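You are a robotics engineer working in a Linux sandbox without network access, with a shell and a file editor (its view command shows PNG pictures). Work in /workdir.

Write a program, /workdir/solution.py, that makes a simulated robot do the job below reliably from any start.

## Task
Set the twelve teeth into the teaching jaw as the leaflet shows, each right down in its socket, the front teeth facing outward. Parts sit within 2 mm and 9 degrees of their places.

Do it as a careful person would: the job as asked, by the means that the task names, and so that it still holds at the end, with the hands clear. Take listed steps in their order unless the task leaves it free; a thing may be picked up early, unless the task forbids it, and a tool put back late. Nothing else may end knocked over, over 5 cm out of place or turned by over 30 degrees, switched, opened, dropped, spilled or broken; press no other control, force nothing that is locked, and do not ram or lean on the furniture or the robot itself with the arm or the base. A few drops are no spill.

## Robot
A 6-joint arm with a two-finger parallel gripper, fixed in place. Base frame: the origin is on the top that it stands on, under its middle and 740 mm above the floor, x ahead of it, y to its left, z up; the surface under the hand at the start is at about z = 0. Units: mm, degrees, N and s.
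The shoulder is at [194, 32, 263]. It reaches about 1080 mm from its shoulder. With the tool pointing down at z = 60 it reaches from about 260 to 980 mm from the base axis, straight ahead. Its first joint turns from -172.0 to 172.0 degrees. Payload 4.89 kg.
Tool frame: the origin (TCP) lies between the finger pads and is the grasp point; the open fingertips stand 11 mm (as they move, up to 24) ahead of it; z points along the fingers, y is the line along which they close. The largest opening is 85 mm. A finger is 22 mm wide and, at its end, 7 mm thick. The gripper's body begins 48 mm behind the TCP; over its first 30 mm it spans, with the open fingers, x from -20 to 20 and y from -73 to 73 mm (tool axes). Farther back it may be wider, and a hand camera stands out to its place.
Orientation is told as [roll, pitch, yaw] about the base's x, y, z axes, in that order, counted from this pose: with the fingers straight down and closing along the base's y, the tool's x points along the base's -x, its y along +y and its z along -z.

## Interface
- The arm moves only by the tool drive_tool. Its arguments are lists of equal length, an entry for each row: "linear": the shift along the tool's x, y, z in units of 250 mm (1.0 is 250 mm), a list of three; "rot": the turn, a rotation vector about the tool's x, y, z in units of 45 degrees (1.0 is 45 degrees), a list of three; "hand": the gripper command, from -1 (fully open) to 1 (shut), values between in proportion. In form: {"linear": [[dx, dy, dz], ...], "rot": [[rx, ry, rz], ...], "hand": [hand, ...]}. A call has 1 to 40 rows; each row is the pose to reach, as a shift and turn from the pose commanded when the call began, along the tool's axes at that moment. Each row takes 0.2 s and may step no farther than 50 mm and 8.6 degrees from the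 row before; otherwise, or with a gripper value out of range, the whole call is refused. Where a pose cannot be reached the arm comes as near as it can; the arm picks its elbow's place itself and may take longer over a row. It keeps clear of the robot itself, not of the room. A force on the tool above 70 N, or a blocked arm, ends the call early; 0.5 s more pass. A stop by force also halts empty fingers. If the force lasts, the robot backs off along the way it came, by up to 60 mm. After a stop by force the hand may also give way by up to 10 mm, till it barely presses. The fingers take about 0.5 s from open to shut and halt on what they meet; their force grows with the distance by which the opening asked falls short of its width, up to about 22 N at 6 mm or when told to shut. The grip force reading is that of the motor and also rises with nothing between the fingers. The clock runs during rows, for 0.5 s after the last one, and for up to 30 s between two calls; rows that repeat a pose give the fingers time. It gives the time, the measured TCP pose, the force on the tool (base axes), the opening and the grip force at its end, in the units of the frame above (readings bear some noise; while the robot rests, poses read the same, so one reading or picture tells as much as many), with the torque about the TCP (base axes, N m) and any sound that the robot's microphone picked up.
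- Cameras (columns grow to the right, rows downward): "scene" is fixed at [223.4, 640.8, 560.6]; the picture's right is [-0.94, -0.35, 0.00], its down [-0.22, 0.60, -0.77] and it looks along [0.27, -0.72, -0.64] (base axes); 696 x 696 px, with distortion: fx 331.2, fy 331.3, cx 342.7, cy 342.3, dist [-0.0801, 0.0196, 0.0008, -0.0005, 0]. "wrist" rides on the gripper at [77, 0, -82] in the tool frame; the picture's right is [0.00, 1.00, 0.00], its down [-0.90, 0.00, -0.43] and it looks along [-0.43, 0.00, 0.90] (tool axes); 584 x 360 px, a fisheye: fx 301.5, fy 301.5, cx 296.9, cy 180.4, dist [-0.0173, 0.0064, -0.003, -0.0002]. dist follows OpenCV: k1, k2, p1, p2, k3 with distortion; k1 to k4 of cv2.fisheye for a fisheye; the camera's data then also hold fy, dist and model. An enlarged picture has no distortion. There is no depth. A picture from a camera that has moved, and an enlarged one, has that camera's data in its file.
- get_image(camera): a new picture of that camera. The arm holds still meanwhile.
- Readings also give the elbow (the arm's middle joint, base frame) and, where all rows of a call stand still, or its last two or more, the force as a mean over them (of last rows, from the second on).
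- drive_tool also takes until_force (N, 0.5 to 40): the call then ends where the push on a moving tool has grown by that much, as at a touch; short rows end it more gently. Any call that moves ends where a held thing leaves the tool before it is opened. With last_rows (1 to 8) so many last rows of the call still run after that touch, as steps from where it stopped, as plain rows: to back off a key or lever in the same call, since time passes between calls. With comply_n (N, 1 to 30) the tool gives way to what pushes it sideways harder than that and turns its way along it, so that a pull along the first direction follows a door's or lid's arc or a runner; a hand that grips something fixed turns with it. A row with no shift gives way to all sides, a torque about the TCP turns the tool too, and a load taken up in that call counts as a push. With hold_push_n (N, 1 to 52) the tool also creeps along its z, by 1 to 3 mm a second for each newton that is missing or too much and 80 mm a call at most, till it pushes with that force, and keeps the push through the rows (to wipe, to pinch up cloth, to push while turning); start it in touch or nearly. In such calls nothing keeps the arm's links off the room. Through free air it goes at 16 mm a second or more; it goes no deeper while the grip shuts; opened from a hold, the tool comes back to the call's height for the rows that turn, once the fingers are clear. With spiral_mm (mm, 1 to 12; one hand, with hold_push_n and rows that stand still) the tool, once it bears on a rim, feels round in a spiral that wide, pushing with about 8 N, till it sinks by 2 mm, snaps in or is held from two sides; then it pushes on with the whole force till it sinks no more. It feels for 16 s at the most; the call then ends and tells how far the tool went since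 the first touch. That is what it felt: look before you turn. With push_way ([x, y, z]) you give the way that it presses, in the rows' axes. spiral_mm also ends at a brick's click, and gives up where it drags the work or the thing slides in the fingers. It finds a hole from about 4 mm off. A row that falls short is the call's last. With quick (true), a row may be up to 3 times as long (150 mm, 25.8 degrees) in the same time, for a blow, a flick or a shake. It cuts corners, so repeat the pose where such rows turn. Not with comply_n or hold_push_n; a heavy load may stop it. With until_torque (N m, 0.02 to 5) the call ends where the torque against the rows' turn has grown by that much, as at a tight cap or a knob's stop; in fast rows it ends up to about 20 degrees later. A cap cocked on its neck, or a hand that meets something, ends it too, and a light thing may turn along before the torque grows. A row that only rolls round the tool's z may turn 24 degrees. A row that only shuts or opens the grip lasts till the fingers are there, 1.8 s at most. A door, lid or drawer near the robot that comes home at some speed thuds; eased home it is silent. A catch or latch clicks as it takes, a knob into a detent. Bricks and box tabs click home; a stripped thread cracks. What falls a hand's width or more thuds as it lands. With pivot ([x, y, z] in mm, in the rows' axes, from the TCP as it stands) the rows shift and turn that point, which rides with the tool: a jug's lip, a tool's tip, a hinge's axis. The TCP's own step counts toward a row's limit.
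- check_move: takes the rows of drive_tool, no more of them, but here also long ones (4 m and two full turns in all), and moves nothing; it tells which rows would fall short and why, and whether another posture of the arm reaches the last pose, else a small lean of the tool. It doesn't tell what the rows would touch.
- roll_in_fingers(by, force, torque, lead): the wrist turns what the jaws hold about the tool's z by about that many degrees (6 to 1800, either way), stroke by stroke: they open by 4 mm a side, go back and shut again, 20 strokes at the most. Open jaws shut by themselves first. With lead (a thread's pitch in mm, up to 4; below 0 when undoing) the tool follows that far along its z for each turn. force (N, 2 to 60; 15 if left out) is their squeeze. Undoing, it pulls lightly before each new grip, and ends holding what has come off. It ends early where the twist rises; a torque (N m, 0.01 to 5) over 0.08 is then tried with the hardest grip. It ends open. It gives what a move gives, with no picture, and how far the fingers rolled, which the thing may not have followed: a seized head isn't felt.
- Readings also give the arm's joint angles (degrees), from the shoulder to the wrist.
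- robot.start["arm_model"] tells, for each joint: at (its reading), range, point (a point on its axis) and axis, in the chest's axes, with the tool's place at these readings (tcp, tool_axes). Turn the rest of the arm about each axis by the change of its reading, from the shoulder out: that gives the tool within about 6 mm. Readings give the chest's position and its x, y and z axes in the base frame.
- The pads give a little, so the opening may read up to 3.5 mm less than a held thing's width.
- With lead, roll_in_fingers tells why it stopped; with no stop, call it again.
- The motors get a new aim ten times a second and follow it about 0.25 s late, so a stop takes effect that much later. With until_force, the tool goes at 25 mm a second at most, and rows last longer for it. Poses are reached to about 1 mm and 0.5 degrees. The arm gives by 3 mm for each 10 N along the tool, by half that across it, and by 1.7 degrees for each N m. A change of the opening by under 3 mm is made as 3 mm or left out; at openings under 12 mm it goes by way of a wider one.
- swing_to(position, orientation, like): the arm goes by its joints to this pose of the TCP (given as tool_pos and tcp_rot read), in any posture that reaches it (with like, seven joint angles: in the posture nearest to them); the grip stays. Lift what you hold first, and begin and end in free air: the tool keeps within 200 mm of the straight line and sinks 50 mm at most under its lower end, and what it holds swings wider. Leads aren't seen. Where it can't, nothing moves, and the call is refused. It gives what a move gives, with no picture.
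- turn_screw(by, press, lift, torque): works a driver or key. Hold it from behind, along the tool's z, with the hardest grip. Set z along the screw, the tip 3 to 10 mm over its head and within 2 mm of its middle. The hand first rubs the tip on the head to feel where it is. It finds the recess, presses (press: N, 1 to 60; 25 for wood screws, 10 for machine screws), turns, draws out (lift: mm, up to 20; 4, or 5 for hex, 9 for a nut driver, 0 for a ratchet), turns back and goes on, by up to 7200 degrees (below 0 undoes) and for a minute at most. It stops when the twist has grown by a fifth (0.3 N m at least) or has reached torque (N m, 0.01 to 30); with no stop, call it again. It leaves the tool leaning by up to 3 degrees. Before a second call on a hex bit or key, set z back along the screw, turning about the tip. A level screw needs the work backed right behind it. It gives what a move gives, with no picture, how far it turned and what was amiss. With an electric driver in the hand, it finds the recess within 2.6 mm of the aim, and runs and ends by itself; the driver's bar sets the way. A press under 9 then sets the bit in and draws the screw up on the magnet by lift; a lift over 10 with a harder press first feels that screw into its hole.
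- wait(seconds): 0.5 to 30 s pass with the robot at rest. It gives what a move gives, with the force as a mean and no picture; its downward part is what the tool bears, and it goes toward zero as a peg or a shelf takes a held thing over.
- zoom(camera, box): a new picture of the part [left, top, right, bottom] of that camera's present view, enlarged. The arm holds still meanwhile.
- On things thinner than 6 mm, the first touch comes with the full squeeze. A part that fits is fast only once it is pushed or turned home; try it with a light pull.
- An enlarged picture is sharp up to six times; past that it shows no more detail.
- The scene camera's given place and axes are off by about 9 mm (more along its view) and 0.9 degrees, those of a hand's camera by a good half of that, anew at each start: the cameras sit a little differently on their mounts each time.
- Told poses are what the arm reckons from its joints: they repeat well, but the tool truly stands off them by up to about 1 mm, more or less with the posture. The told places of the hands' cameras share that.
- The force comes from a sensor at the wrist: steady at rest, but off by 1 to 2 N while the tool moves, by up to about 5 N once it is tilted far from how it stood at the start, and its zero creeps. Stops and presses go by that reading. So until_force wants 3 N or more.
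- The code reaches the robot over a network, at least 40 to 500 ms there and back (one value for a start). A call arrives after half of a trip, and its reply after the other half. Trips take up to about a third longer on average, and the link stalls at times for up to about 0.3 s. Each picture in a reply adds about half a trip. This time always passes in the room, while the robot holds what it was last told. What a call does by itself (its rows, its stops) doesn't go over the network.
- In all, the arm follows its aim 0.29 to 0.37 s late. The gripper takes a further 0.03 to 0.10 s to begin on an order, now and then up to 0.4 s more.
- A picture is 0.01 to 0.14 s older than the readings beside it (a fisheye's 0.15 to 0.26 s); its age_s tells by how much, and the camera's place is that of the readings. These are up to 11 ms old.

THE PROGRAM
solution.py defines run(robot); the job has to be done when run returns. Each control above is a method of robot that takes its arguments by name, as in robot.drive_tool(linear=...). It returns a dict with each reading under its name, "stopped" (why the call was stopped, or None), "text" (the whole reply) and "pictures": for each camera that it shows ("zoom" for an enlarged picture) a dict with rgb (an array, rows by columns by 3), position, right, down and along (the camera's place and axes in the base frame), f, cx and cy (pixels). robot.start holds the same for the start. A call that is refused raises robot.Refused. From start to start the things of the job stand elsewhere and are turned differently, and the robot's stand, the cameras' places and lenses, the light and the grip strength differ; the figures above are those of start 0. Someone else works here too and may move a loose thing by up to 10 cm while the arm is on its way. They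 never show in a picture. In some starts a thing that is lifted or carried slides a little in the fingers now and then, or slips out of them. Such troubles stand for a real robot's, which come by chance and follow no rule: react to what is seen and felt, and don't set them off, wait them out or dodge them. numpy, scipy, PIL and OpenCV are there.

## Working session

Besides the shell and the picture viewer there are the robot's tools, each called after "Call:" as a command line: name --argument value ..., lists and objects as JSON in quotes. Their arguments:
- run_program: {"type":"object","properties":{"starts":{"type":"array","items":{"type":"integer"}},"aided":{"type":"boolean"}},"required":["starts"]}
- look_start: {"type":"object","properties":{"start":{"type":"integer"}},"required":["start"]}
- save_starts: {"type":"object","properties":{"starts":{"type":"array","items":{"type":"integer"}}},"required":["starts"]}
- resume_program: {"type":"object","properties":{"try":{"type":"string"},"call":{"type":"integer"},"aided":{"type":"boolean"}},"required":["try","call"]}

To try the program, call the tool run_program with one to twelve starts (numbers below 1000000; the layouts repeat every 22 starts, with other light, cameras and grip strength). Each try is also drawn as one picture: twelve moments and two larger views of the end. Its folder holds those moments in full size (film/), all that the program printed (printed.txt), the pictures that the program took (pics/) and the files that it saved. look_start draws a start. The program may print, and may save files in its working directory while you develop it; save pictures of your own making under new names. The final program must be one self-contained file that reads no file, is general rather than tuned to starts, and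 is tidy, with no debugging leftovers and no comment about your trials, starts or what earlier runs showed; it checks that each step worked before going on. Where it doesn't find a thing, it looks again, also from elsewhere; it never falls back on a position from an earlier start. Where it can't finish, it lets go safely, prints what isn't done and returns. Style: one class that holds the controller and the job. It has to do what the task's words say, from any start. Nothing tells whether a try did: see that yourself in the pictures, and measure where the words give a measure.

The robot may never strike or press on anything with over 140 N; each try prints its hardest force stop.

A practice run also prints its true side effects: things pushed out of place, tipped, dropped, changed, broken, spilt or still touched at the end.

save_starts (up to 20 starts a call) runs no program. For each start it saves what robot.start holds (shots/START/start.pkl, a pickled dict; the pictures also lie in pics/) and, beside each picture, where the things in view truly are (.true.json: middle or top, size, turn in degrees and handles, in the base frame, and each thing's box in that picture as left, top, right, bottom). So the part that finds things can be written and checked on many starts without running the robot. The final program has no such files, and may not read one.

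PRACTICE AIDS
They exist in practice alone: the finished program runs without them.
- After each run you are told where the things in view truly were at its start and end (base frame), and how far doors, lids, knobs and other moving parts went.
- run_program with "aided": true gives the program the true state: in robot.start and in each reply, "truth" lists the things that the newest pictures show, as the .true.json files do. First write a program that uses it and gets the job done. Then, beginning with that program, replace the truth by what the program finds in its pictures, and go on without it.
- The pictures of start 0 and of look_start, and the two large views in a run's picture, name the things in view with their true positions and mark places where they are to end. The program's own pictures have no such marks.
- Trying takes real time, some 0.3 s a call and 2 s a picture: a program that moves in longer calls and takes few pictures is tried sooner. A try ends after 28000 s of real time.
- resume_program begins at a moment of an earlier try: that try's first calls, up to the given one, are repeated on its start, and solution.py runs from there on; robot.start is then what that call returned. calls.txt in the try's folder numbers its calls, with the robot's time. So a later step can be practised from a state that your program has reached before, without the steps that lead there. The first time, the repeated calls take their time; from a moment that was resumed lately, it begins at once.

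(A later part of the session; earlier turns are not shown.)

```bash
cd /workdir; cat src/a_geometry.py
```

```text
"""Sets twelve model teeth into a teaching jaw, in the order of its leaflet.

The hand camera is calibrated on the jaw's sockets. Each tooth's kind and pose come from fitting
its outline in several pictures. A tooth goes straight into its socket where one grip suits both
places; otherwise it is first stood in a hole of the tooth board, or laid down in the open.

Poses are 4 x 4 matrices, lengths are in mm and angles in degrees.
"""
import itertools
import math
from functools import lru_cache
from types import SimpleNamespace as Record

import cv2
import numpy as np
from scipy.optimize import least_squares
from scipy.spatial import ConvexHull
from scipy.spatial.transform import Rotation

UP = np.array([0.0, 0.0, 1.0])

# A tooth's frame: the origin is at the root's tip, z runs to the crown and -y is its outer face.
# root: half widths at the outer and inner face, half depth.
# crown: (z, half width, y of the outer face, y of the inner face) for each level.
# hold: the (y, z) at which the crown is widest in x, and the z at which it is widest in y.
TEETH = {
    'molar': Record(
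        root=(11.7, 11.7, 11.2), keyed=False, hold=((0, 33), 31),
        crown=[(20, 12.25, -11.6, 11.6), (23.4, 14.3, -14, 14), (27.4, 15.6, -15, 15),
               (32.3, 16.15, -15.2, 15.2), (36.4, 15.95, -14.7, 14.7), (38.4, 15.1, -13.8, 13.8),
               (42.7, 11.6, -10.9, 10.9)]),
    'premolar': Record(
        root=(5.93, 5.93, 8.13), keyed=False, hold=((0, 35), 32.5),
        crown=[(20, 6.55, -8.7, 8.7), (23.5, 8, -10.65, 10.65), (27.6, 9.25, -11.35, 11.35),
               (33.7, 10.2, -11.6, 11.6), (37.7, 10.05, -11, 11), (39.7, 9.35, -10, 10),
               (43, 5, -8.45, 8.45), (44.3, 1.9, -8, 8)]),
    'canine': Record(
        root=(6.23, 3.97, 8.29), keyed=True, hold=((-0.3, 37), 28),
        crown=[(20.2, 7.05, -8.7, 8.75), (23.4, 8.35, -9.9, 10.2), (27.6, 9.15, -10.45, 10.7),
               (34.4, 9.9, -9.9, 10.15), (41.5, 9.75, -8.1, 6.35), (46.1, 7.3, -6.3, 3.35),
               (51.9, 2.65, -3.5, 0), (52.5, 1.55, -2.8, -0.65)]),
    'incisor': Record(
        root=(5.05, 2.85, 6.8), keyed=True, hold=((-1.5, 39), 27.5),
        crown=[(20.4, 5.45, -7.35, 7.3), (23.1, 6.35, -8.1, 8.3), (26.8, 7, -8.5, 8.6),
               (32.3, 7.75, -7.95, 8.15), (37.8, 8.2, -6.9, 4.55), (43, 8.3, -5.45, 1.15),
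               (46.8, 8.2, -4.05, -1.25)]),
}
ROOT_TAPER = [(0, 0.49), (5, 0.81), (10.2, 1), (20.1, 1)]
TOOTH_MIDDLE = (0, 0, 25)

# The jaw's frame lies in the top of the gum, with the front teeth towards -y. Its right half:
# kind, x, y, turn, width of the mouth at the outer and inner side, its length, half width of gum.
ARCH = [('molar', 67.44, 27.86, 73.9, 26.9, 26.9, 25.9, 18),
        ('premolar', 58.56, -0.09, 70.6, 15.3, 15.3, 19.9, 16),
        ('premolar', 50.06, -21.83, 66.3, 15.3, 15.3, 19.9, 15.5),
        ('canine', 39.56, -42.34, 58.5, 17.2, 11.4, 19.9, 14.5),
        ('incisor', 26.56, -58.97, 43.1, 13.8, 8.9, 16.9, 13),
        ('incisor', 9.71, -68.44, 12.9, 13.8, 8.9, 16.9, 13)]
BUILT_IN_MOLAR = (76.0, 60.3, 76.0)
JAW_BASE = [(0, -96), (60, -69), (108, 55), (95, 91)]
GUM_HEIGHT, SOCKET_DEPTH = 50, 20

# The board's frame lies in the table top, with the leaflet towards +y.
BOARD, HOLDER, HOLDER_X = (330, 110, 12), (88, 62, 28), 225
HOLE_SIZES = {'molar': (25.3, 24.3), 'premolar': (13.8, 18.3),
              'canine': (15.6, 18.3), 'incisor': (12.3, 15.3)}
HOLE_PLACES = {'molar': [(-167, -35), (283, 35)],
               'premolar': [(-225, -35), (167, -35), (167, 35), (225, 35)],
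               'canine': [(225, -35), (283, -35)],
               'incisor': [(-283, -35), (-283, 35), (-225, 35), (-167, 35)]}
TABLE, WALL_Y, WALL_X = (620, 370), 395, 690

# The leaflet's frame lies in the middle of its lower front edge.
LEAFLET_WIDTH, LEAFLET_SECTION = 420, [(0, 0), (131, 270), (195, 0)]

SHOULDER = np.array([60.0, 0.0, 263.0])
UPPER_ARM, FOREARM, WRIST_SIDE, WRIST_LINK, HAND_LENGTH = 425, 392, 134, 100, 242
JOINT_RANGE = np.array([(-168, 168), (-60, 105), (12, 160), (-60, 265), (15, 165), (-171, 171)])
PLINTH = ((-125, 153), (-225, 135), (68, 101))
MAST = ((-130, -50), (-200, -120), (100, 1200))
FULL_OPENING = 85.2
TRAVEL_HEIGHT = 92


def frame(shift=(0, 0, 0), turn=(0, 0, 0)):
    """The pose with this origin and rotation vector."""
    pose = np.eye(4)
    pose[:3, :3] = cv2.Rodrigues(np.radians(np.array(turn, float)))[0]
    pose[:3, 3] = shift
    return pose


def flat(x, y, z=0.0, yaw=0.0):
    return frame((x, y, z), (0, 0, yaw))


def from_axes(y, z, origin):
    pose = np.eye(4)
    pose[:3] = np.column_stack([np.cross(y, z), y, z, origin])
    return pose


def shifted(pose, by):
    pose = pose.copy()
    pose[:3, 3] += by
    return pose


def inverse(pose):
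    return np.linalg.inv(pose)


def place(pose, points):
    return np.asarray(points, float) @ pose[:3, :3].T + pose[:3, 3]


def turn_of(pose):
    return Rotation.from_matrix(pose[:3, :3]).as_rotvec(degrees=True)


def yaw_of(pose):
    return math.degrees(math.atan2(pose[1, 0], pose[0, 0]))


def length(vector):
    return np.linalg.norm(vector, axis=-1)


def unit(vector):
    return np.asarray(vector, float) / (length(vector)[..., None] + 1e-12)


def angle(a, b):
    return math.degrees(math.acos(np.clip(unit(a) @ unit(b), -1, 1)))


def gap(a, b, point=(0, 0, 0)):
    """How far two poses are apart at a point of their frame, and by what angle."""
    cosine = ((a[:3, :3] * b[:3, :3]).sum() - 1) / 2
    return length(place(a, point) - place(b, point)), math.degrees(math.acos(np.clip(cosine, -1, 1)))


def between(a, b, step, turn_step=7.0):
    """The poses on the straight way from a to b, without a."""
    distance, turn = gap(a, b)
    count = max(1, math.ceil(max(distance / step, turn / turn_step)))
    swing = turn_of(inverse(a) @ b)
    return [shifted(a @ frame(turn=swing * part), (b[:3, 3] - a[:3, 3]) * part)
            for part in np.arange(1, count + 1) / count]


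def ramp(value, low, high):
    return np.clip((value - low) / (high - low), 0, 1)


DIRECTIONS = np.unique(np.round(unit(np.array(
    [d for d in itertools.product(range(-2, 3), repeat=3) if any(d)])), 6), axis=0)


def solid(corners, pale=False):
    """A convex body: its faces tell what it hides, its many bounds how far off a point is."""
    corners = np.array(corners, float)
    faces = DIRECTIONS
    if len(corners) < 20:
        faces = np.unique(np.round(ConvexHull(corners).equations[:, :3], 6), axis=0)
    faces, bounds = (np.column_stack([normals, -(corners @ normals.T).max(0)])
                     for normals in (faces, np.unique(np.vstack([faces, DIRECTIONS]), axis=0)))
    centre = (corners.min(0) + corners.max(0)) / 2
    return Record(corners=corners, faces=faces, bounds=bounds, centre=centre,
                  radius=length(corners - centre).max(), pale=pale)


def block(x, y, z, pale=False):
    return solid(list(itertools.product(x, y, z)), pale)


def moved(solids, pose):
    back = inverse(pose)
    return [Record(corners=place(pose, s.corners), faces=s.faces @ back, bounds=s.bounds @ back,
                   centre=place(pose, s.centre), radius=s.radius, pale=s.pale) for s in solids]


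def clearance(balls, solids, enough=25.0):
    """The least distance from balls (x, y, z, radius) to the solids, up to `enough`."""
    least = enough
    low, high = balls[:, :3].min(0), balls[:, :3].max(0)
    widest = balls[:, 3].max()
    for body in solids:
        if length(body.centre - np.clip(body.centre, low, high)) > body.radius + widest + least:
            continue
        near = balls[length(balls[:, :3] - body.centre) - balls[:, 3] < body.radius + least]
        for planes in (body.faces[:8], body.bounds):
            distance = (near[:, :3] @ planes[:, :3].T + planes[:, 3]).max(1) - near[:, 3]
            near = near[distance < least]
        least = distance.min(initial=least)
    return least


def hidden(eye, points, solids):
    """Which points have a solid between them and the eye."""
    rays = points - eye
    reach = length(rays)
    result = np.zeros(len(points), bool)
    for body in solids:
        offset = body.centre - eye
        near = offset @ offset - (rays @ offset / reach) ** 2 < body.radius ** 2
        if near.any():
            rate = rays[near] @ body.faces[:, :3].T
            rate[rate == 0] = 1e-9
            cross = -(body.faces[:, :3] @ eye + body.faces[:, 3]) / rate
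            enter = np.where(rate < 0, cross, 0).max(1).clip(0)
            leave = np.where(rate > 0, cross, 1).min(1)
            result[near] |= enter < np.minimum(leave, 1 - 1.0 / reach[near])
    return result


def balls_at(points, radius=0.0):
    points = np.reshape(points, (-1, 3))
    return np.column_stack([points, np.full(len(points), radius)])


def rod(start, end, radius):
    count = math.ceil(length(np.subtract(end, start)) / (0.8 * radius)) + 1
    return balls_at(np.linspace(start, end, count), radius)


def carried(pose, balls):
    return np.column_stack([place(pose, balls[:, :3]), balls[:, 3]])


def rim(corners, z, spacing=2.0):
    """Points along the sides of a level polygon, each with its side's direction."""
    rows = []
    for start, end in zip(corners, np.roll(corners, -1, axis=0)):
        side = length(end - start)
        for part in np.linspace(1.5 / side, 1 - 1.5 / side, max(3, int(side / spacing))):
            rows.append([*(start + (end - start) * part), z, *unit(end - start), 0])
    return np.array(rows)


def rectangle(half_x, half_y, x=0.0, y=0.0):
    return np.array([(-1, -1), (1, -1), (1, 1), (-1, 1)]) * (half_x, half_y) + (x, y)


@lru_cache(None)
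def tooth_shape(kind):
    """A tooth as two convex point sets, root and crown."""
    outer, inner, depth = TEETH[kind].root
    root = np.array([(side * width * scale, y * scale, z) for z, scale in ROOT_TAPER
                     for width, y in ((outer, -depth), (inner, depth)) for side in (-1, 1)])
    around = np.linspace(0, 2 * np.pi, 32, endpoint=False)
    u, v = (np.sign(t) * abs(t) ** 0.69 for t in (np.cos(around), np.sin(around)))
    crown = np.vstack([np.column_stack([width * u, (back + front + (back - front) * v) / 2, z + 0 * u])
                       for z, width, front, back in TEETH[kind].crown])
    return Record(parts=(root, crown), points=np.vstack([root, crown]),
                  solids=[solid(root, True), solid(crown, True)],
                  balls=balls_at(np.vstack([root, crown[::2]])))


@lru_cache(None)
def jaw_shape():
    sockets, gum = [], []
    for (kind, x, y, yaw, outer, inner, size, width), side in itertools.product(ARCH, (1, -1)):
        top = flat(side * x, y, 0, side * yaw)
        mouth = place(top, np.array([(-outer, -size, 0), (outer, -size, 0),
                                     (inner, size, 0), (-inner, size, 0)]) / 2)[:, :2]
        sockets.append(Record(kind=kind, pose=shifted(top, -SOCKET_DEPTH * UP), mouth=mouth,
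                              rim=rim(mouth, 0)))
        gum += moved([block((-outer / 2 - 5, outer / 2 + 5), (-width, width), (-SOCKET_DEPTH, 0))], top)
    x, y, yaw = BUILT_IN_MOLAR
    molars = []
    for side in (1, -1):
        top = flat(side * x, y, 0, side * yaw)
        gum += moved([block((-23, 23), (-19, 19), (-SOCKET_DEPTH, 0))], top)
        molars.append(shifted(top, -SOCKET_DEPTH * UP))
    base = solid([(side * x, y, z) for x, y in JAW_BASE for side in (1, -1)
                  for z in (BOARD[2] - GUM_HEIGHT, -SOCKET_DEPTH)], True)
    crowns = [moved(tooth_shape('molar').solids[1:], pose)[0] for pose in molars]
    return Record(sockets=sockets, gum=gum, molars=molars, solids=gum + crowns + [base])


@lru_cache(None)
def board_shape():
    holes = [Record(kind=kind, pose=flat(x, y, BOARD[2]),
                    rim=rim(rectangle(*np.divide(HOLE_SIZES[kind], 2), x, y), HOLDER[2]))
             for kind, places in HOLE_PLACES.items() for x, y in places]
    holders = [block((x - HOLDER[0], x + HOLDER[0]), (-HOLDER[1], HOLDER[1]), (BOARD[2], HOLDER[2]))
               for x in (-HOLDER_X, HOLDER_X)]
    plate = block((-BOARD[0], BOARD[0]), (-BOARD[1], BOARD[1]), (0, BOARD[2]))
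    table = block((-900, 900), (-600, 600), (-100, 0))
    walls = [block((-1500, 1500), (WALL_Y, 900), (-100, 1500)),
             block((-1200, -WALL_X), (-1500, 900), (-100, 1500))]
    return Record(holes=holes, holders=holders, solids=holders + [plate, table], walls=walls)


def fingertip(opening):
    """How far the fingertips stand ahead of the TCP."""
    return np.interp(opening, (0, 21, 34, 43, 64, 85), (24.2, 24, 23.2, 22.1, 17.6, 10.9))


@lru_cache(None)
def hand_shape(opening):
    """The hand in the tool's frame: balls for clearance, solids for what it hides."""
    tip, half = fingertip(opening), opening / 2
    pad = itertools.product(np.linspace(-11, 11, 9), (half, half + 3.3, half + 6.6),
                            tip - np.array([0, 2.5, 5, 8, 11, 15, 20, 26, 32, 38]))
    back = itertools.product((-7.5, -2.5, 2.5, 7.5), (half + 10, half + 13.5),
                             tip - np.array([6.5, 10, 14, 19, 25, 31, 37]))
    joint, heel = (half + 7.5, tip - 45), (half + 28, tip - 53)
    knuckle = (58 + 0.11 * opening, -66 - 0.28 * opening)
    links = [rod((x, *start), (x, *end), 8) for x, (start, end) in
             [(side * 12, (joint, (13, -79))) for side in (-1, 1)] +
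             [(side * 6, pair) for side in (-1, 1) for pair in ((joint, heel), (heel, knuckle))]]
    finger = np.vstack([balls_at(list(pad)), balls_at(list(back)), *links,
                        rod((0, *knuckle), (0, 30, -88), 14), rod((0, 0, -68), (0, 22, -72), 21),
                        rod((-43, 8, -102), (-43, 8, -125), 18), balls_at((84, 6, -103), 24)])
    body = [rod((0, 0, -118), (0, 0, -150), 42), rod((30, 0, -135), (70, 0, -120), 15)]
    solids = [block((-width, width), (side * near, side * far), z) for side in (-1, 1)
              for width, near, far, z in ((11.3, half - 0.3, half + 7, (tip - 38, tip + 0.3)),
                                          (8, half + 6, half + 14, (tip - 45, tip - 6)),
                                          (20, half, half + 38, (-60, tip - 37)))]
    return Record(balls=np.vstack([finger, finger * (1, -1, 1, 1), *body]), solids=solids)


def joints_for(tool):
    """The six joint angles for a tool pose with the elbow up, or None if it is out of reach."""
    x, z = tool[:3, 0], tool[:3, 2]
    wx, wy, wz = tool[:3, 3] - HAND_LENGTH * z - SHOULDER
    if math.hypot(wx, wy) < WRIST_SIDE + 25:
        return None
    base = math.atan2(wy, wx) - math.asin(WRIST_SIDE / math.hypot(wx, wy))
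    c, s = math.cos(base), math.sin(base)
    lean = math.atan2(-z[0] * c - z[1] * s, -z[2])
    out = wx * c + wy * s - WRIST_LINK * math.cos(lean)
    up = wz + WRIST_LINK * math.sin(lean)
    cosine = (out ** 2 + up ** 2 - UPPER_ARM ** 2 - FOREARM ** 2) / (2 * UPPER_ARM * FOREARM)
    if abs(cosine) > 1:
        return None
    elbow = math.acos(cosine)
    shoulder = math.atan2(out, up) - math.atan2(FOREARM * math.sin(elbow), UPPER_ARM + FOREARM * cosine)
    link = np.array([c * math.cos(lean), s * math.cos(lean), -math.sin(lean)])
    joints = np.degrees([base, shoulder, elbow, shoulder + elbow - lean,
                         math.acos(max(-1, min(1, z[1] * c - z[0] * s))),
                         math.atan2(link @ tool[:3, 1], -link @ x)])
    inside = (joints > JOINT_RANGE[:, 0]) & (joints < JOINT_RANGE[:, 1])
    return joints if inside.all() else None


def arm_at(joints):
    """The tool pose at these joint angles, and the arm's joints and axes on the way there."""
    base, shoulder, elbow, wrist, swing, roll = np.radians(joints)
    out = np.array([math.cos(base), math.sin(base), 0])
    side = np.array([-out[1], out[0], 0])
    lean = shoulder + elbow - wrist
    link = out * math.cos(lean) - UP * math.sin(lean)
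    z = side * math.cos(swing) - (out * math.sin(lean) + UP * math.cos(lean)) * math.sin(swing)
    at_elbow = SHOULDER + UPPER_ARM * (out * math.sin(shoulder) + UP * math.cos(shoulder))
    at_wrist = at_elbow + FOREARM * (out * math.sin(shoulder + elbow) + UP * math.cos(shoulder + elbow))
    at_hand = at_wrist + WRIST_SIDE * side + WRIST_LINK * link
    y = link * math.sin(roll) - np.cross(z, link) * math.cos(roll)
    return Record(tool=from_axes(y, z, at_hand + HAND_LENGTH * z), elbow=at_elbow, wrist=at_wrist,
                  hand=at_hand, side=side, link=link, z=z)


def arm_balls(joints):
    """The arm as balls: its column with the upper arm, its forearm, and its wrist."""
    arm = arm_at(joints)
    side = arm.side
    column = [rod(SHOULDER - 130 * UP, SHOULDER, 68), rod(SHOULDER, SHOULDER + 145 * side, 64),
              rod(SHOULDER + 138 * side, arm.elbow + 138 * side, 52)]
    forearm = [rod(arm.elbow, arm.elbow + 145 * side, 62), rod(arm.elbow, arm.wrist, 46)]
    wrist = [rod(arm.wrist - 10 * side, arm.wrist + WRIST_SIDE * side, 46),
             rod(arm.hand - (WRIST_LINK + 15) * arm.link, arm.hand, 46),
             rod(arm.hand - 15 * arm.z, arm.hand + 100 * arm.z, 45)]
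    return np.vstack(column), np.vstack(forearm), np.vstack(wrist)


def ball_gap(these, those):
    return (length(these[:, None, :3] - those[:, :3]) - these[:, None, 3] - those[:, 3]).min()


@lru_cache(None)
def grips(kind):
    """Ways to hold a tooth, best first: the tool's pose in the tooth's frame, width and cost."""
    (hold_y, hold_x_z), hold_y_z = TEETH[kind].hold
    points = tooth_shape(kind).points
    slants = [0] + [sign * a for a in (12, 25, 37, 47, 57, 70, 90, 110, 125, 137, 150) for sign in (1, -1)]
    ways = []
    for (closing, centre, cost), roll, slant in itertools.product(
            [((0, 1, 0), (0, 0, hold_y_z), 0), ((1, 0, 0), (0, hold_y, hold_x_z), 8)],
            (0, -15, 15, -30, 30), slants + [180]):
        y = place(flat(0, 0, 0, roll), closing)
        z = place(frame(turn=y * slant), -UP)
        ways.append((y, z, centre, cost + 0.9 * abs(roll) + 0.1 * min(abs(slant), 90)))
    for around in range(0, 360, 15):
        ways.append((UP, flat(0, 0, 0, around)[:3, 0], (0, 0, points[:, 2].max() / 2), 30))
    result = []
    for (y, z, centre, cost), side, bite, offset in itertools.product(
            ways, (1, -1), (12, 9.5, 7, 4.5), (0, -2, 2, -5, 5)):
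        reach = points @ y
        width = reach.max() - reach.min()
        centre = centre + y * ((reach.max() + reach.min()) / 2 - y @ centre)
        pose = from_axes(side * y, z, centre) @ frame((offset, 0, bite - fingertip(width)))
        root_hidden = pose[2, 0] > 0.25
        result.append(Record(pose=pose, width=width, cost=cost + 0.6 * abs(offset) + 10 * root_hidden +
                             (12 - bite) ** 2 / 8))
    return sorted(result, key=lambda grip: grip.cost)
```

```bash
cd /workdir; cat src/b_vision.py
```

```text
def read_pose(reply):
    pose = frame(reply['tool_pos'])
    pose[:3, :3] = Rotation.from_euler('xyz', reply['tcp_rot'], degrees=True).as_matrix() * (-1, 1, -1)
    return pose


def camera_pose(picture):
    pose = frame(picture['position'])
    axes = np.column_stack([picture['right'], picture['down'], picture['along']])
    pose[:3, :3] = Rotation.from_matrix(axes).as_matrix()
    return pose


def project(view, points, camera=None):
    """The pixels at which a view shows points, and the pixels per mm there."""
    camera = view.camera if camera is None else camera
    local = (points - camera[:3, 3]) @ camera[:3, :3]
    scale = view.f / np.maximum(local[..., 2], 1)
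    return local[..., :2] * scale[..., None] + view.centre, scale


def sight(view, pixel):
    return unit(view.camera[:3, :3] @ np.append((pixel - view.centre) / view.f, 1))


def on_level(view, pixel, z):
    ray = sight(view, pixel)
    return view.camera[:3, 3] + ray * (z - view.camera[2, 3]) / min(ray[2], -0.05)


def sample(image, pixels):
    pixels = np.asarray(pixels, np.float32)
    return cv2.remap(image, pixels[..., 0], pixels[..., 1], cv2.INTER_LINEAR)


def in_picture(view, pixels, border=4):
    return ((pixels > border) & (pixels < np.array(view.colour.shape[1::-1]) - border)).all(-1)


def covered(view, solids, grow=0):
    """The mask of the pixels that show these solids."""
    mask = np.zeros(view.colour.shape[:2], np.uint8)
    for body in solids:
        pixels = project(view, body.corners)[0].clip(-2e4, 2e4)
        cv2.fillConvexPoly(mask, cv2.convexHull(np.int32(np.round(pixels))), 1)
    return cv2.dilate(mask, np.ones((2 * int(grow) + 1,) * 2, np.uint8)) > 0


def tooth_outline(kind, view, pose, spacing):
    """Points on a tooth's outline (its own frame), their normals in the picture, and which are root."""
    hulls = []
    for part in tooth_shape(kind).parts:
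        pixels, scale = project(view, place(pose, part))
        order = cv2.convexHull(np.float32(pixels), returnPoints=False)[:, 0]
        order = np.append(order, order[0])
        sides = np.diff(pixels[order], axis=0)
        hulls.append((part[order], pixels[order], unit(sides)[:, ::-1] * (1, -1), length(sides)))
    points, normals, roots = [], [], []
    for index, (corners, pixels, outward, sides) in enumerate(hulls):
        ends = np.append(0, np.cumsum(sides))
        marks = np.arange(0, ends[-1], spacing * scale[0])
        side = np.searchsorted(ends, marks, 'right') - 1
        part = ((marks - ends[side]) / sides[side])[:, None]
        at = pixels[side] * (1 - part) + pixels[side + 1] * part
        _, other, other_outward, _ = hulls[1 - index]
        free = (at @ other_outward.T - (other[:-1] * other_outward).sum(1)).max(1) > 0.3 * scale[0]
        points.append((corners[side] * (1 - part) + corners[side + 1] * part)[free])
        normals.append(outward[side][free])
        roots.append(np.full(free.sum(), index == 0))
    return np.vstack(points), np.vstack(normals), np.concatenate(roots)


def rim_outline(rims, view, pose):
    """The same for points on straight edges."""
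    start, end = (project(view, place(pose, rims[:, :3] + step * rims[:, 3:]))[0] for step in (0, 1))
    return rims[:, :3], unit(end - start)[:, ::-1] * (1, -1), np.zeros(len(rims), bool)


def find_edges(image, pixels, normals, scale, span):
    """How far along each normal the best edge lies (mm), and whether there is one.

    In a colour picture any edge counts; in a likelihood map only a fall along the normal.
    """
    pitch = span / 12
    steps = np.arange(-13, 14) * pitch
    values = sample(image, pixels[:, None] + (normals * scale[:, None])[:, None] * steps[:, None])
    change = values[:, :-2] - values[:, 2:]
    if image.ndim == 3:
        strength, least = length(change), 0.012 * np.clip(2 * pitch * scale, 0.5, 3)
    else:
        strength, least = change, 0.12
    best = (strength * np.exp(-0.7 * (steps[1:-1] / span) ** 2)).argmax(1)
    inner, rows = best.clip(1, 23), np.arange(len(best))
    before, peak, after = (strength[rows, inner + k] for k in (-1, 0, 1))
    fine = np.clip((after - before) / (2 * np.maximum(2 * peak - before - after, 1e-9)), -0.5, 0.5)
    return (inner - 12 + fine) * pitch, (best == inner) & (peak > least)


def align(outline, pose, views, solids, spans, leeway, pivot=(0, 0, 0), layer='colour', prior=None,
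          play=0.01):
    """Moves a model till its outline lies on the edges of the views.

    leeway is how far it may be off the prior pose (3 shifts and 3 turns, in its own frame); play is
    how far each view may be off the others. The score is the share of the outline that fits.
    """
    prior = pose if prior is None else prior
    centre = frame(pivot)
    stiffness = 1 / np.append(leeway, np.full(2 * len(views), play)) ** 2
    drift = np.zeros((len(views), 2))
    fit = Record(pose=pose, score=0.0, scores=np.zeros(len(views)), count=0, inside=[])
    for span in spans:
        slopes, offsets, owners, fit.inside = [], [], [], []
        seen = np.zeros(len(views))
        for index, view in enumerate(views):
            points, normals, roots = outline(view, fit.pose)
            world = place(fit.pose, points)
            pixels, scale = project(view, world)
            pixels = pixels + drift[index] * scale[:, None]
            keep = in_picture(view, pixels) & ~hidden(view.camera[:3, 3], world, solids + view.hand)
            seen[index] = keep.sum()
            if not keep.any():
                continue
            points, normals, pixels, scale = points[keep], normals[keep], pixels[keep], scale[keep]
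            fit.inside.append((view, pixels - 1.2 * normals * scale[:, None], roots[keep]))
            offset, found = find_edges(getattr(view, layer), pixels, normals, scale, span)
            depth = -((pixels - view.centre) / view.f * normals).sum(1)
            push = np.column_stack([normals, depth]) @ view.camera[:3, :3].T @ fit.pose[:3, :3]
            slope = np.zeros((len(points), len(stiffness)))
            slope[:, :3], slope[:, 3:6] = push, np.radians(np.cross(points - pivot, push))
            slope[:, 6 + 2 * index:8 + 2 * index] = normals
            slopes.append(slope[found])
            offsets.append(offset[found])
            owners.append(np.full(found.sum(), index))
        fit.count = seen.sum()
        if sum(map(len, offsets)) < 8:
            fit.score, fit.scores = 0.0, 0 * seen
            break
        slopes, offsets = np.vstack(slopes), np.concatenate(offsets)
        away = inverse(prior @ centre) @ fit.pose @ centre
        away = np.concatenate([away[:3, 3], turn_of(away), drift.ravel()])
        step = np.zeros(len(stiffness))
        for width in (span / 2, span / 3, span / 4, span / 6):
            weight = 1 / (1 + ((offsets - slopes @ step) / width) ** 2) / (0.25 * span + 0.1) ** 2
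            step = np.linalg.solve(slopes.T * weight @ slopes + np.diag(stiffness),
                                   slopes.T @ (weight * offsets) - stiffness * away)
        fit.pose = fit.pose @ centre @ frame(step[:3], step[3:6]) @ inverse(centre)
        drift += step[6:].reshape(-1, 2)
        good = np.exp(-0.5 * ((offsets - slopes @ step) / (span / 4)) ** 2)
        fit.scores = np.bincount(np.concatenate(owners), good, len(views)) / np.maximum(seen, 1)
        fit.score = good.sum() / fit.count
    return fit


def match_plan(view, layer, around, reach, pitch, patches, yaws):
    """Finds a flat pattern on the plane of the pose `around`, within `reach` of its origin.

    patches are (polygon, weight), drawn in their order. Gives the pose and a score up to 1.
    """
    half = math.ceil(max(length(polygon).max() for polygon, _ in patches) / pitch)
    ticks = np.arange(-half - int(reach / pitch), half + int(reach / pitch) + 1) * pitch
    x, y = np.meshgrid(ticks, ticks)
    plan = sample(np.float32(layer), project(view, place(around, np.dstack([x, y, 0 * x])))[0])
    best = (around, -1.0)
    for yaw in yaws:
        pattern = np.zeros((2 * half + 1,) * 2, np.float32)
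        for polygon, weight in patches:
            corners = polygon @ flat(0, 0, 0, yaw)[:2, :2].T / pitch + half
            cv2.fillPoly(pattern, [np.int32(np.round(corners * 16))], weight, shift=4)
        scores = cv2.matchTemplate(plan, pattern, cv2.TM_CCORR) / pattern.clip(0).sum()
        _, score, _, (column, row) = cv2.minMaxLoc(scores)
        if score > best[1]:
            best = (around @ flat(ticks[column + half], ticks[row + half], 0, yaw), score)
    return best


def balanced(view):
    """A view's colours with the cast of its most common hue taken out."""
    colour = cv2.GaussianBlur(view.colour, (0, 0), 1) + 0.02
    cast = np.median((colour / colour.mean(2, keepdims=True)).reshape(-1, 3), axis=0)
    return np.moveaxis(colour / cast, 2, 0)


def match_board(view, around, reach, pitch, yaws):
    red, green, blue = balanced(view)
    bluish = ramp(np.log((green + blue) / (2 * red)), 0.22, 0.36)
    bluish *= ramp(green / np.median(green[bluish >= min(0.9, bluish.max())]), 0.55, 0.8)
    patches = [(rectangle(BOARD[0] + 35, BOARD[1] + 35), -1), (rectangle(*BOARD[:2]), 1),
               (rectangle(70, 60), 0)]
    patches += [(rectangle(*HOLDER[:2], x), -0.4) for x in (-HOLDER_X, HOLDER_X)]
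    pose, score = match_plan(view, bluish, shifted(around, BOARD[2] * UP), reach, pitch, patches, yaws)
    return shifted(pose, -BOARD[2] * UP), score


def match_jaw(view, around, reach, pitch, yaws):
    red, green, _ = np.moveaxis(view.colour + 0.02, 2, 0)
    pink = ramp(np.log(red / green), 0.33, 0.5)
    pink *= ramp(red / np.median(red[pink >= min(0.9, pink.max())]), 0.55, 0.85)
    shape = jaw_shape()
    patches = [(np.array(JAW_BASE + [(-x, y) for x, y in JAW_BASE[::-1]]) * 1.1, -0.4)]
    patches += [(cv2.convexHull(np.float32(body.corners[:, :2]))[:, 0], 1) for body in shape.gum]
    patches += [(socket.mouth, -1) for socket in shape.sockets]
    patches += [(rectangle(14, 14, *pose[:2, 3]), -0.5) for pose in shape.molars]
    return match_plan(view, pink, around, reach, pitch, patches, yaws)


def match_leaflet(view, board):
    brightness = view.colour[..., 0]
    pale = ramp(brightness / np.percentile(brightness, 92), 0.45, 0.65)
    half = LEAFLET_WIDTH / 2
    patches = [(rectangle(half + 30, 18, 0, -4), -1), (rectangle(half, 7, 0, 7), 1)]
    return match_plan(view, pale, board @ flat(0, 210), 170, 2, patches, np.arange(-20, 20.1, 1))


def crossing(views, pixels):
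    """The point nearest to the lines of sight through these pixels, and how far they miss it."""
    eyes = [view.camera[:3, 3] for view in views]
    across = [np.eye(3) - np.outer(ray, ray) for ray in map(sight, views, pixels)]
    point = np.linalg.solve(sum(across) + 1e-9 * np.eye(3), sum(a @ eye for a, eye in zip(across, eyes)))
    return point, max(length(a @ (point - eye)) for a, eye in zip(across, eyes))
```

```bash
cd /workdir; cat dev/xlib.py; cat dev/e2.py dev/e3.py dev/e4.py; cat dev/g2.py dev/mont.py; cat shots/0/pics/*true.json | head -c 2500; ls shots/0 shots/0/pics
```

```text
import numpy as np, pickle, time
from scipy.spatial.transform import Rotation as Ro
R0=np.diag([-1.,1,-1]); Z=np.array([0,0,1.])
def Rof(rpy): return Ro.from_euler('xyz',rpy,degrees=True).as_matrix()@R0
def rv(a,deg): return Ro.from_rotvec(np.array(a,float)*deg,degrees=True).as_matrix()
def unit(v): v=np.array(v,float); return v/np.linalg.norm(v)
CP=np.array([77.,0,-82]); CR=np.array([[0,1,0],[-.9028,0,-.43],[-.43,0,.9028]]).T
def ik(p,R):
    z=R[:,2]; w=p-242*z-np.array([60,0,263.])
    r=np.hypot(w[0],w[1])
    if r<140: return None
    q1=np.arctan2(w[1],w[0])-np.arcsin(134/r)
    u=np.array([np.cos(q1),np.sin(q1),0]); v=np.cross(Z,u)
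    de=np.arcsin(np.clip(-z@v,-1,1)); ph=np.arctan2(-z@u,-z[2])
    e=np.cos(ph)*u-np.sin(ph)*Z
    a=w@u-100*np.cos(ph); b=w[2]+100*np.sin(ph)
    c=(a*a+b*b-425**2-392**2)/(2*425*392)
    if abs(c)>1: return None
    q4=np.arccos(c); q2=np.arctan2(a,b)-np.arctan2(392*np.sin(q4),425+392*c)
    q7=np.arctan2(np.cross(-e,R[:,0])@z,-e@R[:,0])
    return np.degrees([q1,q2,0,q4,q2+q4-ph,de+np.pi/2,q7])
def fk(q):
    q=np.radians(q); u=np.array([np.cos(q[0]),np.sin(q[0]),0]); v=np.cross(Z,u); ph=q[1]+q[3]-q[4]
    e=np.cos(ph)*u-np.sin(ph)*Z; n=np.sin(ph)*u+np.cos(ph)*Z; de=q[5]-np.pi/2
    z=-n*np.cos(de)-v*np.sin(de); x=rv(z,np.degrees(q[6]))@-e
    p=np.array([60,0,263.])+134*v+u*(425*np.sin(q[1])+392*np.sin(q[1]+q[3]))+Z*(425*np.cos(q[1])+392*np.cos(q[1]+q[3]))+100*e+242*z
    return p,np.c_[x,np.cross(z,x),z]
class X:
    def __init__(s,r):
        s.r=r; s.p=np.array(r.start['tool_pos']); s.R=Rof(r.start['tcp_rot']); s.h=-1; s.log=[]; s.o=r.start
    def rows(s,P,**k):
        o=s.r.drive_tool(linear=[(s.R.T@(p-s.p)/250).tolist() for p,R in P],rot=[(Ro.from_matrix(s.R.T@R).as_rotvec(degrees=True)/45).tolist() for p,R in P],hand=[s.h]*len(P),**k)
        s.p,s.R=P[-1]; s.o=o
        if o['stopped']:
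            print('STOP',o['stopped'][:90]) if 'as much' not in o['stopped'] else 0; s.p=np.array(o['tool_pos']); s.R=Rof(o['tcp_rot'])
        return o
    def go(s,p,R,h=None,step=40,hold=2,**k):
        if h is not None: s.h=h
        p=np.array(p,float); d=p-s.p; w=Ro.from_matrix(s.R.T@R).as_rotvec(degrees=True)
        n=max(1,int(np.ceil(max(np.linalg.norm(d)/step,np.linalg.norm(w)/8))))
        P=[(s.p+d*(i+1)/n,s.R@rv(w,(i+1)/n)) for i in range(n)]; P+=[P[-1]]*hold
        for i in range(0,len(P),40): o=s.rows(P[i:i+40],**k)
        return o
    def goj(s,p,R,zmin=0):
        q0=ik(s.p,s.R); q1=ik(np.array(p,float),R)
        F=[fk(q0+(q1-q0)*t) for t in np.linspace(0,1,400)]
        F=[(s.p+(p-s.p)*t+Z*zmin*np.sin(np.pi*t),f[1]) for f,t in zip(F,np.linspace(0,1,400))]
        P=[];last=F[0]
        for f in F:
            if np.linalg.norm(f[0]-last[0])>40 or np.degrees(Ro.from_matrix(last[1].T@f[1]).magnitude())>7: P.append(f); last=f
        P+=[F[-1]]*3
        for i in range(0,len(P),20): o=s.rows(P[i:i+20])
        return o
    def view(s,t,az,el,dist):
        # camera looks at t, along azimuth az, el degrees from straight down
        R=rv(Z,az)@rv([0,1,0],-(el-25.47))@R0
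        p=np.array(t)-dist*(R@CR[:,2])-R@CP
        q=ik(p,R)
        if q is None or abs(q[6])>172 or q[3]>155 or q[3]<10: print('skip',az,el,q); return False
        o=s.goj(p,R,20)
        e=np.linalg.norm(np.array(o['tool_pos'])-p)
        if e>3: print('short',az,el,e,o['text'][:300]); s.p=np.array(o['tool_pos']); s.R=Rof(o['tcp_rot'])
        return True
    def zoom(s,t,half,tag):
        c=(s.R@CR).T@(np.array(t)-s.p-s.R@CP); d=np.linalg.norm(c)
        th=np.arccos(c[2]/d); r=301.5*th*(1-.0173*th*th); uv=np.array([296.9,180.4])+r*c[:2]/max(1e-6,np.hypot(*c[:2])); h=301.5*half/d
        box=[max(0,uv[0]-h),max(0,uv[1]-h),min(584,uv[0]+h),min(360,uv[1]+h)]
        o=s.r.zoom(camera='wrist',box=[int(b) for b in box])
        pic=o['pictures']['zoom']
        s.log.append(dict(tag=tag,t=np.array(t),pic=pic,p=np.array(s.o['tool_pos']),rpy=s.o['tcp_rot'],cp=s.p,cR=s.R,opening=s.o['opening'],truth=o.get('truth'),q=s.o['joint angles'],box=box))
        return o
    def save(s): pickle.dump(s.log,open('log.pkl','wb'))
def run(robot):
    x=X(robot)
    T=robot.start['truth']; sc=robot.start['pictures']['scene']
    jaw=[t for t in T if t['name']=='teaching jaw'][0]; c=np.array(jaw['centre'])
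    def szoom(t,half,tag):
        cc=np.array([sc['right'],sc['down'],sc['along']])@(t-sc['position']); uv=cc[:2]/cc[2]*sc['f']+[sc['cx'],sc['cy']]; h=half*sc['f']/cc[2]
        o=robot.zoom(camera='scene',box=[int(np.clip(v,0,696)) for v in (uv[0]-h,uv[1]-h,uv[0]+h,uv[1]+h)])
        x.log.append(dict(tag=tag,pic=o['pictures']['zoom'],p=np.array(x.o['tool_pos']),rpy=x.o['tcp_rot'],opening=x.o['opening'],q=x.o['joint angles']))
    try:
        for az,el,d in [(-30,25,260),(-90,5,260),(-90,40,260),(-150,25,260),(30,20,280)]:
            if x.view(c,az,el,d): x.zoom(c,115,('jaw',az,el))
        B=rv(Z,-176); b=np.array([534,-179,28.])
        for sx in (-1,1):
            t=b+B@[sx*220,0,0]
            for az,el in ((-90,8),(-10,25)):
                if x.view(t,az,el,260): x.zoom(t,125,('hold',az,el))
        for t,az,el in (((556,-493,133),-86,60),((556,-493,133),-50,55),((150,-100,60),-140,40),((150,100,60),140,40)):
            if x.view(t,az,el,430): x.zoom(t,240,('big',az,el))
        p=np.array([420,-120,400.]); d=unit(p+[0,0,60]-sc['position']); z=unit(-Z-d*(-Z@d))
        for nm,y,hs in (('xz',d,(-1,)),('yz',np.cross(z,d),(-1,0,.5,1))):
            R=np.c_[np.cross(y,z),y,z]
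            if abs(ik(p,R)[6])>130: R=R@rv(Z,180)
            x.goj(p,R)
            for h in hs:
                x.go(p,R,h=h,hold=5); szoom(p-z*70,130,(nm,h))
        x.goj(np.array([450,50,150.]),R0)
        for h in (1,.6,.5,.2,0,-.5,-1):
            x.go([450,50,30],R0,h=h,hold=4)
            o=x.go([450,50,0],R0,step=1,until_force=4); print(h,o['opening'],o['tool_pos'],o['ft_force'],o['time_s'])
        print(o['text'])
        o=x.go(x.p,x.R); print(o['text'][:200])
        x.go([450,50,130],R0)
    finally: x.save()
SOCK={'incisor':[(26.91,-59.71,43.1),(9.84,-69.31,12.9)],'canine':[(40.06,-42.88,58.5)],'premolar':[(59.32,-.08,70.6),(50.7,-22.1,66.3)],'molar':[(68.31,28.22,73.9)]}
WID={'incisor':17.4,'canine':21.5,'premolar':23.6,'molar':31}
def run(robot):
    x=X(robot)
    T=robot.start['truth']
    jaw=[t for t in T if t['name']=='teaching jaw'][0]; J=rv(Z,jaw['yaw']); c=np.array([*jaw['centre'][:2],30])+J@[0,4.6,0]
    def near(o,p,k):
        t=min([t for t in o['truth'] if t['name']=='model '+k],key=lambda t:np.linalg.norm(t['centre']-np.array(p)),default=dict(centre=[0,0,0],yaw=0,tilt=-1)); return t
    def rel(t,p,yaw): return np.round(rv(Z,-yaw)@(t['centre']-p),1).tolist(),round((t['yaw']-yaw+180)%360-180),t['tilt']
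    try:
        for az,el,d in [(-30,25,260),(-90,5,260),(-90,40,260),(-150,25,260),(30,20,280)]:
            if x.view(c,az,el,d): x.zoom(c+[0,0,15],115,('jaw',az,el))
        for k in ('molar','premolar','canine','incisor'):
            S=[(sx*a,b,sx*y) for a,b,y in SOCK[k] for sx in (1,-1)]
            for t in T:
                if t['name']!='model '+k or t['tilt'] or np.hypot(t['centre'][0]-60,t['centre'][1])<300: continue
                a,b,y=S.pop(0); g=np.array([*t['centre'][:2],t['foot_top_z'][0]+23+24]); s=c+J@[a,b,47]; sy=jaw['yaw']+y; hh=t['size'][2]/2
                f=min((0,180),key=lambda f:max(abs(ik(g,rv(Z,t['yaw']+f)@R0)[6]),abs(ik(s,rv(Z,sy+f)@R0)[6])))
                Rg=rv(Z,t['yaw']+f)@R0; Rs=rv(Z,sy+f)@R0; ho=1-(WID[k]+12)/42.6
                x.h=ho; x.goj(g+[0,0,90],Rg); x.go(g+[0,0,60],Rg)
                o=x.zoom(t['centre'],45,(k,'pre')); t2=near(o,t['centre'],k)
                if np.linalg.norm(np.subtract(t2['centre'],t['centre']))>2: print('MOVED',t,t2); x.go(g+[0,0,90],Rg); continue
                x.go(g,Rg,step=8); o=x.go(g,Rg,h=1,hold=4); w=o['opening'],o['grasp_force'],o['ft_force']
                o=x.go(g+[0,0,90],Rg,step=10); o=x.zoom(x.p-[0,0,47-hh],35,(k,'lift')); r1=rel(near(o,x.p,k),x.p-[0,0,47-hh],t['yaw'])
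                x.goj(s+[0,0,70],Rs); o=x.zoom(x.p-[0,0,47-hh],35,(k,'carry')); r2=rel(near(o,x.p,k),x.p-[0,0,47-hh],sy); w2=x.o['opening']
                x.go(s+[0,0,25],Rs,step=10); o=x.go(s-[0,0,2],Rs,step=2,until_force=3); z=o['tool_pos'][2]-s[2]; F=o['ft_force']
                x.go(x.p,Rs,h=1-(WID[k]+4)/42.6,hold=4); x.go(s+[0,0,70],Rs,step=8)
                o=x.zoom(s-[0,0,20],45,(k,'set')); r3=rel(near(o,s,k),s-[0,0,47-hh],sy)
                print(k,w,'lift',r1,'carry',r2,w2,'dz %.1f'%z,F,'set',r3)
                x.go(s+[0,0,90],Rs)
        x.view(c,-90,30,260); o=x.zoom(c,115,('end',))
    finally: x.save()
def run(robot):
    x=X(robot)
    T=robot.start['truth']
    jaw=[t for t in T if t['name']=='teaching jaw'][0]; J=rv(Z,jaw['yaw']); c=np.array([*jaw['centre'][:2],50])+J@[0,4.6,0]
    try:
        for az,el,d in [(-30,25,260),(-90,5,260),(-90,40,260),(-150,25,260),(30,20,280)]:
            if x.view(c,az,el,d): x.zoom(c,115,('jaw',az,el))
        for i,(a,b) in enumerate([(9.84,-69.31),(26.91,-59.71),(40.06,-42.88),(50.7,-22.1),(59.32,-.08),(68.31,28.22)]):
            t=c+J@[a,b,0]
            if x.view(t,-90,0,150): x.zoom(t,28,('sock',i))
        B=rv(Z,171); b=np.array([426,-302,28.])
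        for sx in (-1,1):
            t=b+B@[sx*220,0,0]
            for az,el in ((-90,0),(-30,25)):
                if x.view(t,az,el,230): x.zoom(t,125,('hold',sx,el))
        for t,az,el in (((421,-559,133),-100,60),((421,-559,133),-60,55),((421,-559,133),-140,55)):
            if x.view(t,az,el,430): x.zoom(t,260,('big',az,el))
    finally: x.save()
import sys,json; sys.path.insert(0,'dev')
from g1 import *
def projd(pic,P):
    c=(P-pic['position'])@np.c_[pic['right'],pic['down'],pic['along']]
    x=c[...,0]/c[...,2];y=c[...,1]/c[...,2];k=pic['dist'];r=x*x+y*y;s=1+k[0]*r+k[1]*r*r
    return np.stack([(x*s+2*k[2]*x*y+k[3]*(r+2*x*x))*pic['f']+pic['cx'],(y*s+k[2]*(r+2*y*y)+2*k[3]*x*y)*pic['fy']+pic['cy']],-1).astype(np.float32)
def things(s):
    th={}
    for c in ('scene','wrist'):
        for t in json.load(open(f'shots/{s}/pics/000_{c}.true.json'))['things']: th[(t['name'],tuple(t['centre']))]=t
    return list(th.values())
if __name__=='__main__':
  ims=[];im2=[]
  for s in (1,5,6,12,14,16,18,19,9):
    pic=pickle.load(open(f'shots/{s}/start.pkl','rb'))['pictures']['scene']; T=things(s)
    b=[t for t in T if t['name']=='tooth board'][0]
    a,c=np.meshgrid(np.arange(-340,340,1.2),np.arange(-120,120,1.2))
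    uv=projd(pic,np.stack([a,c,a*0+14],-1)@rv(Z,b['yaw']).T+b['centre']); ims.append(np.uint8(255*(cv2.remap(pic['rgb'],uv[...,0],uv[...,1],1)/255)**.6))
  for s in (3,5,17):
    pic=pickle.load(open(f'shots/{s}/start.pkl','rb'))['pictures']['scene']
    a,c=np.meshgrid(np.arange(-280,286.5,1),np.arange(-280,280,1))
    uv=projd(pic,np.stack([a,c,a*0+100],-1)); im2.append(grid(cv2.remap(pic['rgb'],uv[...,0],uv[...,1],1),-280,-280,1,50))
  cv2.imwrite('m1.png',np.vstack([np.hstack(ims[i:i+3]) for i in (0,3,6)]+[np.hstack(im2)])[...,::-1])
  for s in range(22):
    T=things(s); b=[t for t in T if t['name']=='tooth board']; l=[t for t in T if t['name']=='leaflet']
    if b and l: print(s,np.round(rv(Z,-b[0]['yaw'])@(np.array(l[0]['centre'])-b[0]['centre'])),l[0]['yaw']-b[0]['yaw'])
  allp=[]
  for s in range(22):
    T=things(s); b=[t for t in T if t['name']=='tooth board']
    if b: allp+=[rv(Z,-b[0]['yaw'])@(np.array(t['centre'])-b[0]['centre']) for t in T if t['name'][:5]=='model']
  print(np.min(allp,0),np.max(allp,0))
import pickle,cv2,numpy as np
def mont(ims,n,sz,out,labels=None):
    I=[]
    for i,a in enumerate(ims):
        a=cv2.resize(np.ascontiguousarray(a),(sz,int(sz*a.shape[0]/a.shape[1])),interpolation=cv2.INTER_AREA)
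        b=np.zeros((sz,sz,3),np.uint8); b[:min(sz,a.shape[0])]=a[:sz]
        if labels: cv2.putText(b,str(labels[i]),(2,14),0,0.45,(0,255,0),1)
        I.append(b)
    while len(I)%n: I.append(I[0]*0)
    cv2.imwrite(out,np.vstack([np.hstack(I[i:i+n]) for i in range(0,len(I),n)])[...,::-1])
{"time_s": 0.0, "things": [{"name": "teaching jaw", "centre": [587.0, -146.0, 43.0], "size": [216.0, 190.0, 61.0], "yaw": -166.0, "tilt": 0, "foot_top_z": [12.0, 73.0], "box": [288, 263, 356, 313]}, {"name": "model incisor", "centre": [751.0, -189.0, 36.0], "size": [17.0, 17.0, 48.0], "yaw": -64.0, "tilt": 0, "foot_top_z": [12.0, 60.0], "box": [274, 265, 280, 278]}, {"name": "model incisor", "centre": [939.0, -183.0, 24.0], "size": [17.0, 17.0, 48.0], "yaw": 95.0, "tilt": 0, "foot_top_z": [0.0, 48.0], "box": [224, 260, 231, 273]}, {"name": "model incisor", "centre": [904.0, 49.0, 24.0], "size": [17.0, 17.0, 48.0], "yaw": -58.0, "tilt": 0, "foot_top_z": [0.0, 48.0], "box": [187, 297, 195, 313]}, {"name": "model incisor", "centre": [938.0, -117.0, 24.0], "size": [17.0, 17.0, 48.0], "yaw": -146.0, "tilt": 0, "foot_top_z": [0.0, 48.0], "box": [212, 270, 219, 283]}, {"name": "model canine", "centre": [277.0, -133.0, 39.0], "size": [20.0, 21.0, 53.0], "yaw": 179.0, "tilt": 0, "foot_top_z": [12.0, 65.0], "box": [418, 303, 426, 319]}, {"name": "model canine", "centre": [441.0, -30.0, 9.0], "size": [20.0, 21.0, 53.0], "yaw": 62.0, "tilt": 81, "foot_top_z": [-7.0, 24.0], "box": [348, 323, 356, 334]}, {"name": "model premolar", "centre": [575.0, 6.0, 22.0], "size": [20.0, 23.0, 45.0], "yaw": 80.0, "tilt": 0, "foot_top_z": [0.0, 45.0], "box": [296, 313, 305, 329]}, {"name": "model premolar", "centre": [799.0, -3.0, 34.0], "size": [20.0, 23.0, 45.0], "yaw": 135.0, "tilt": 0, "foot_top_z": [12.0,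 57.0], "box": [226, 292, 235, 307]}, {"name": "model premolar", "centre": [366.0, -314.0, 34.0], "size": [20.0, 23.0, 45.0], "yaw": -121.0, "tilt": 0, "foot_top_z": [12.0, 57.0], "box": [399, 269, 407, 283]}, {"name": "model premolar", "centre": [171.0, -233.0, 8.0], "size": [20.0, 23.0, 45.0], "yaw": 173.0, "tilt": 81, "foot_top_z": [-6.0, 22.0], "box": [454, 303, 469, 313]}, {"name": "model molar", "centre": [793.0, -230.0, 22.0], "size": [32.0, 30.0, 43.0], "yaw": -177.0, "tilt": 0, "foot_top_z": [0.0, 43.0], "box": [267, 261, 277, 274]}, {"name": "model molar", "centre": [448.0, -293.0, 34.0], "size": [32.0, 30.0, 43.0], "yaw": -29.0, "tilt": 0, "foot_top_z": [12.0, 55.0], "box": [371, 267, 383, 282]}]}{"time_s": 0.0, "things": [{"name": "teaching jaw", "centre": [587.0, -146.0, 43.0], "size": [216.0, 190.0, 61.0], "yaw": -166.0, "tilt": 0, "foot_top_z": [12.0, 73.0], "box": [364, 232, 473, 337]}, {"name": "model incisor", "centre": [751.0, -189.0, 36.0], "size": [17.0, 17.shots/0:
pics
start.pkl

shots/0/pics:
000_scene.json
000_scene.png
000_scene.true.json
000_wrist.json
000_wrist.png
000_wrist.true.json
```

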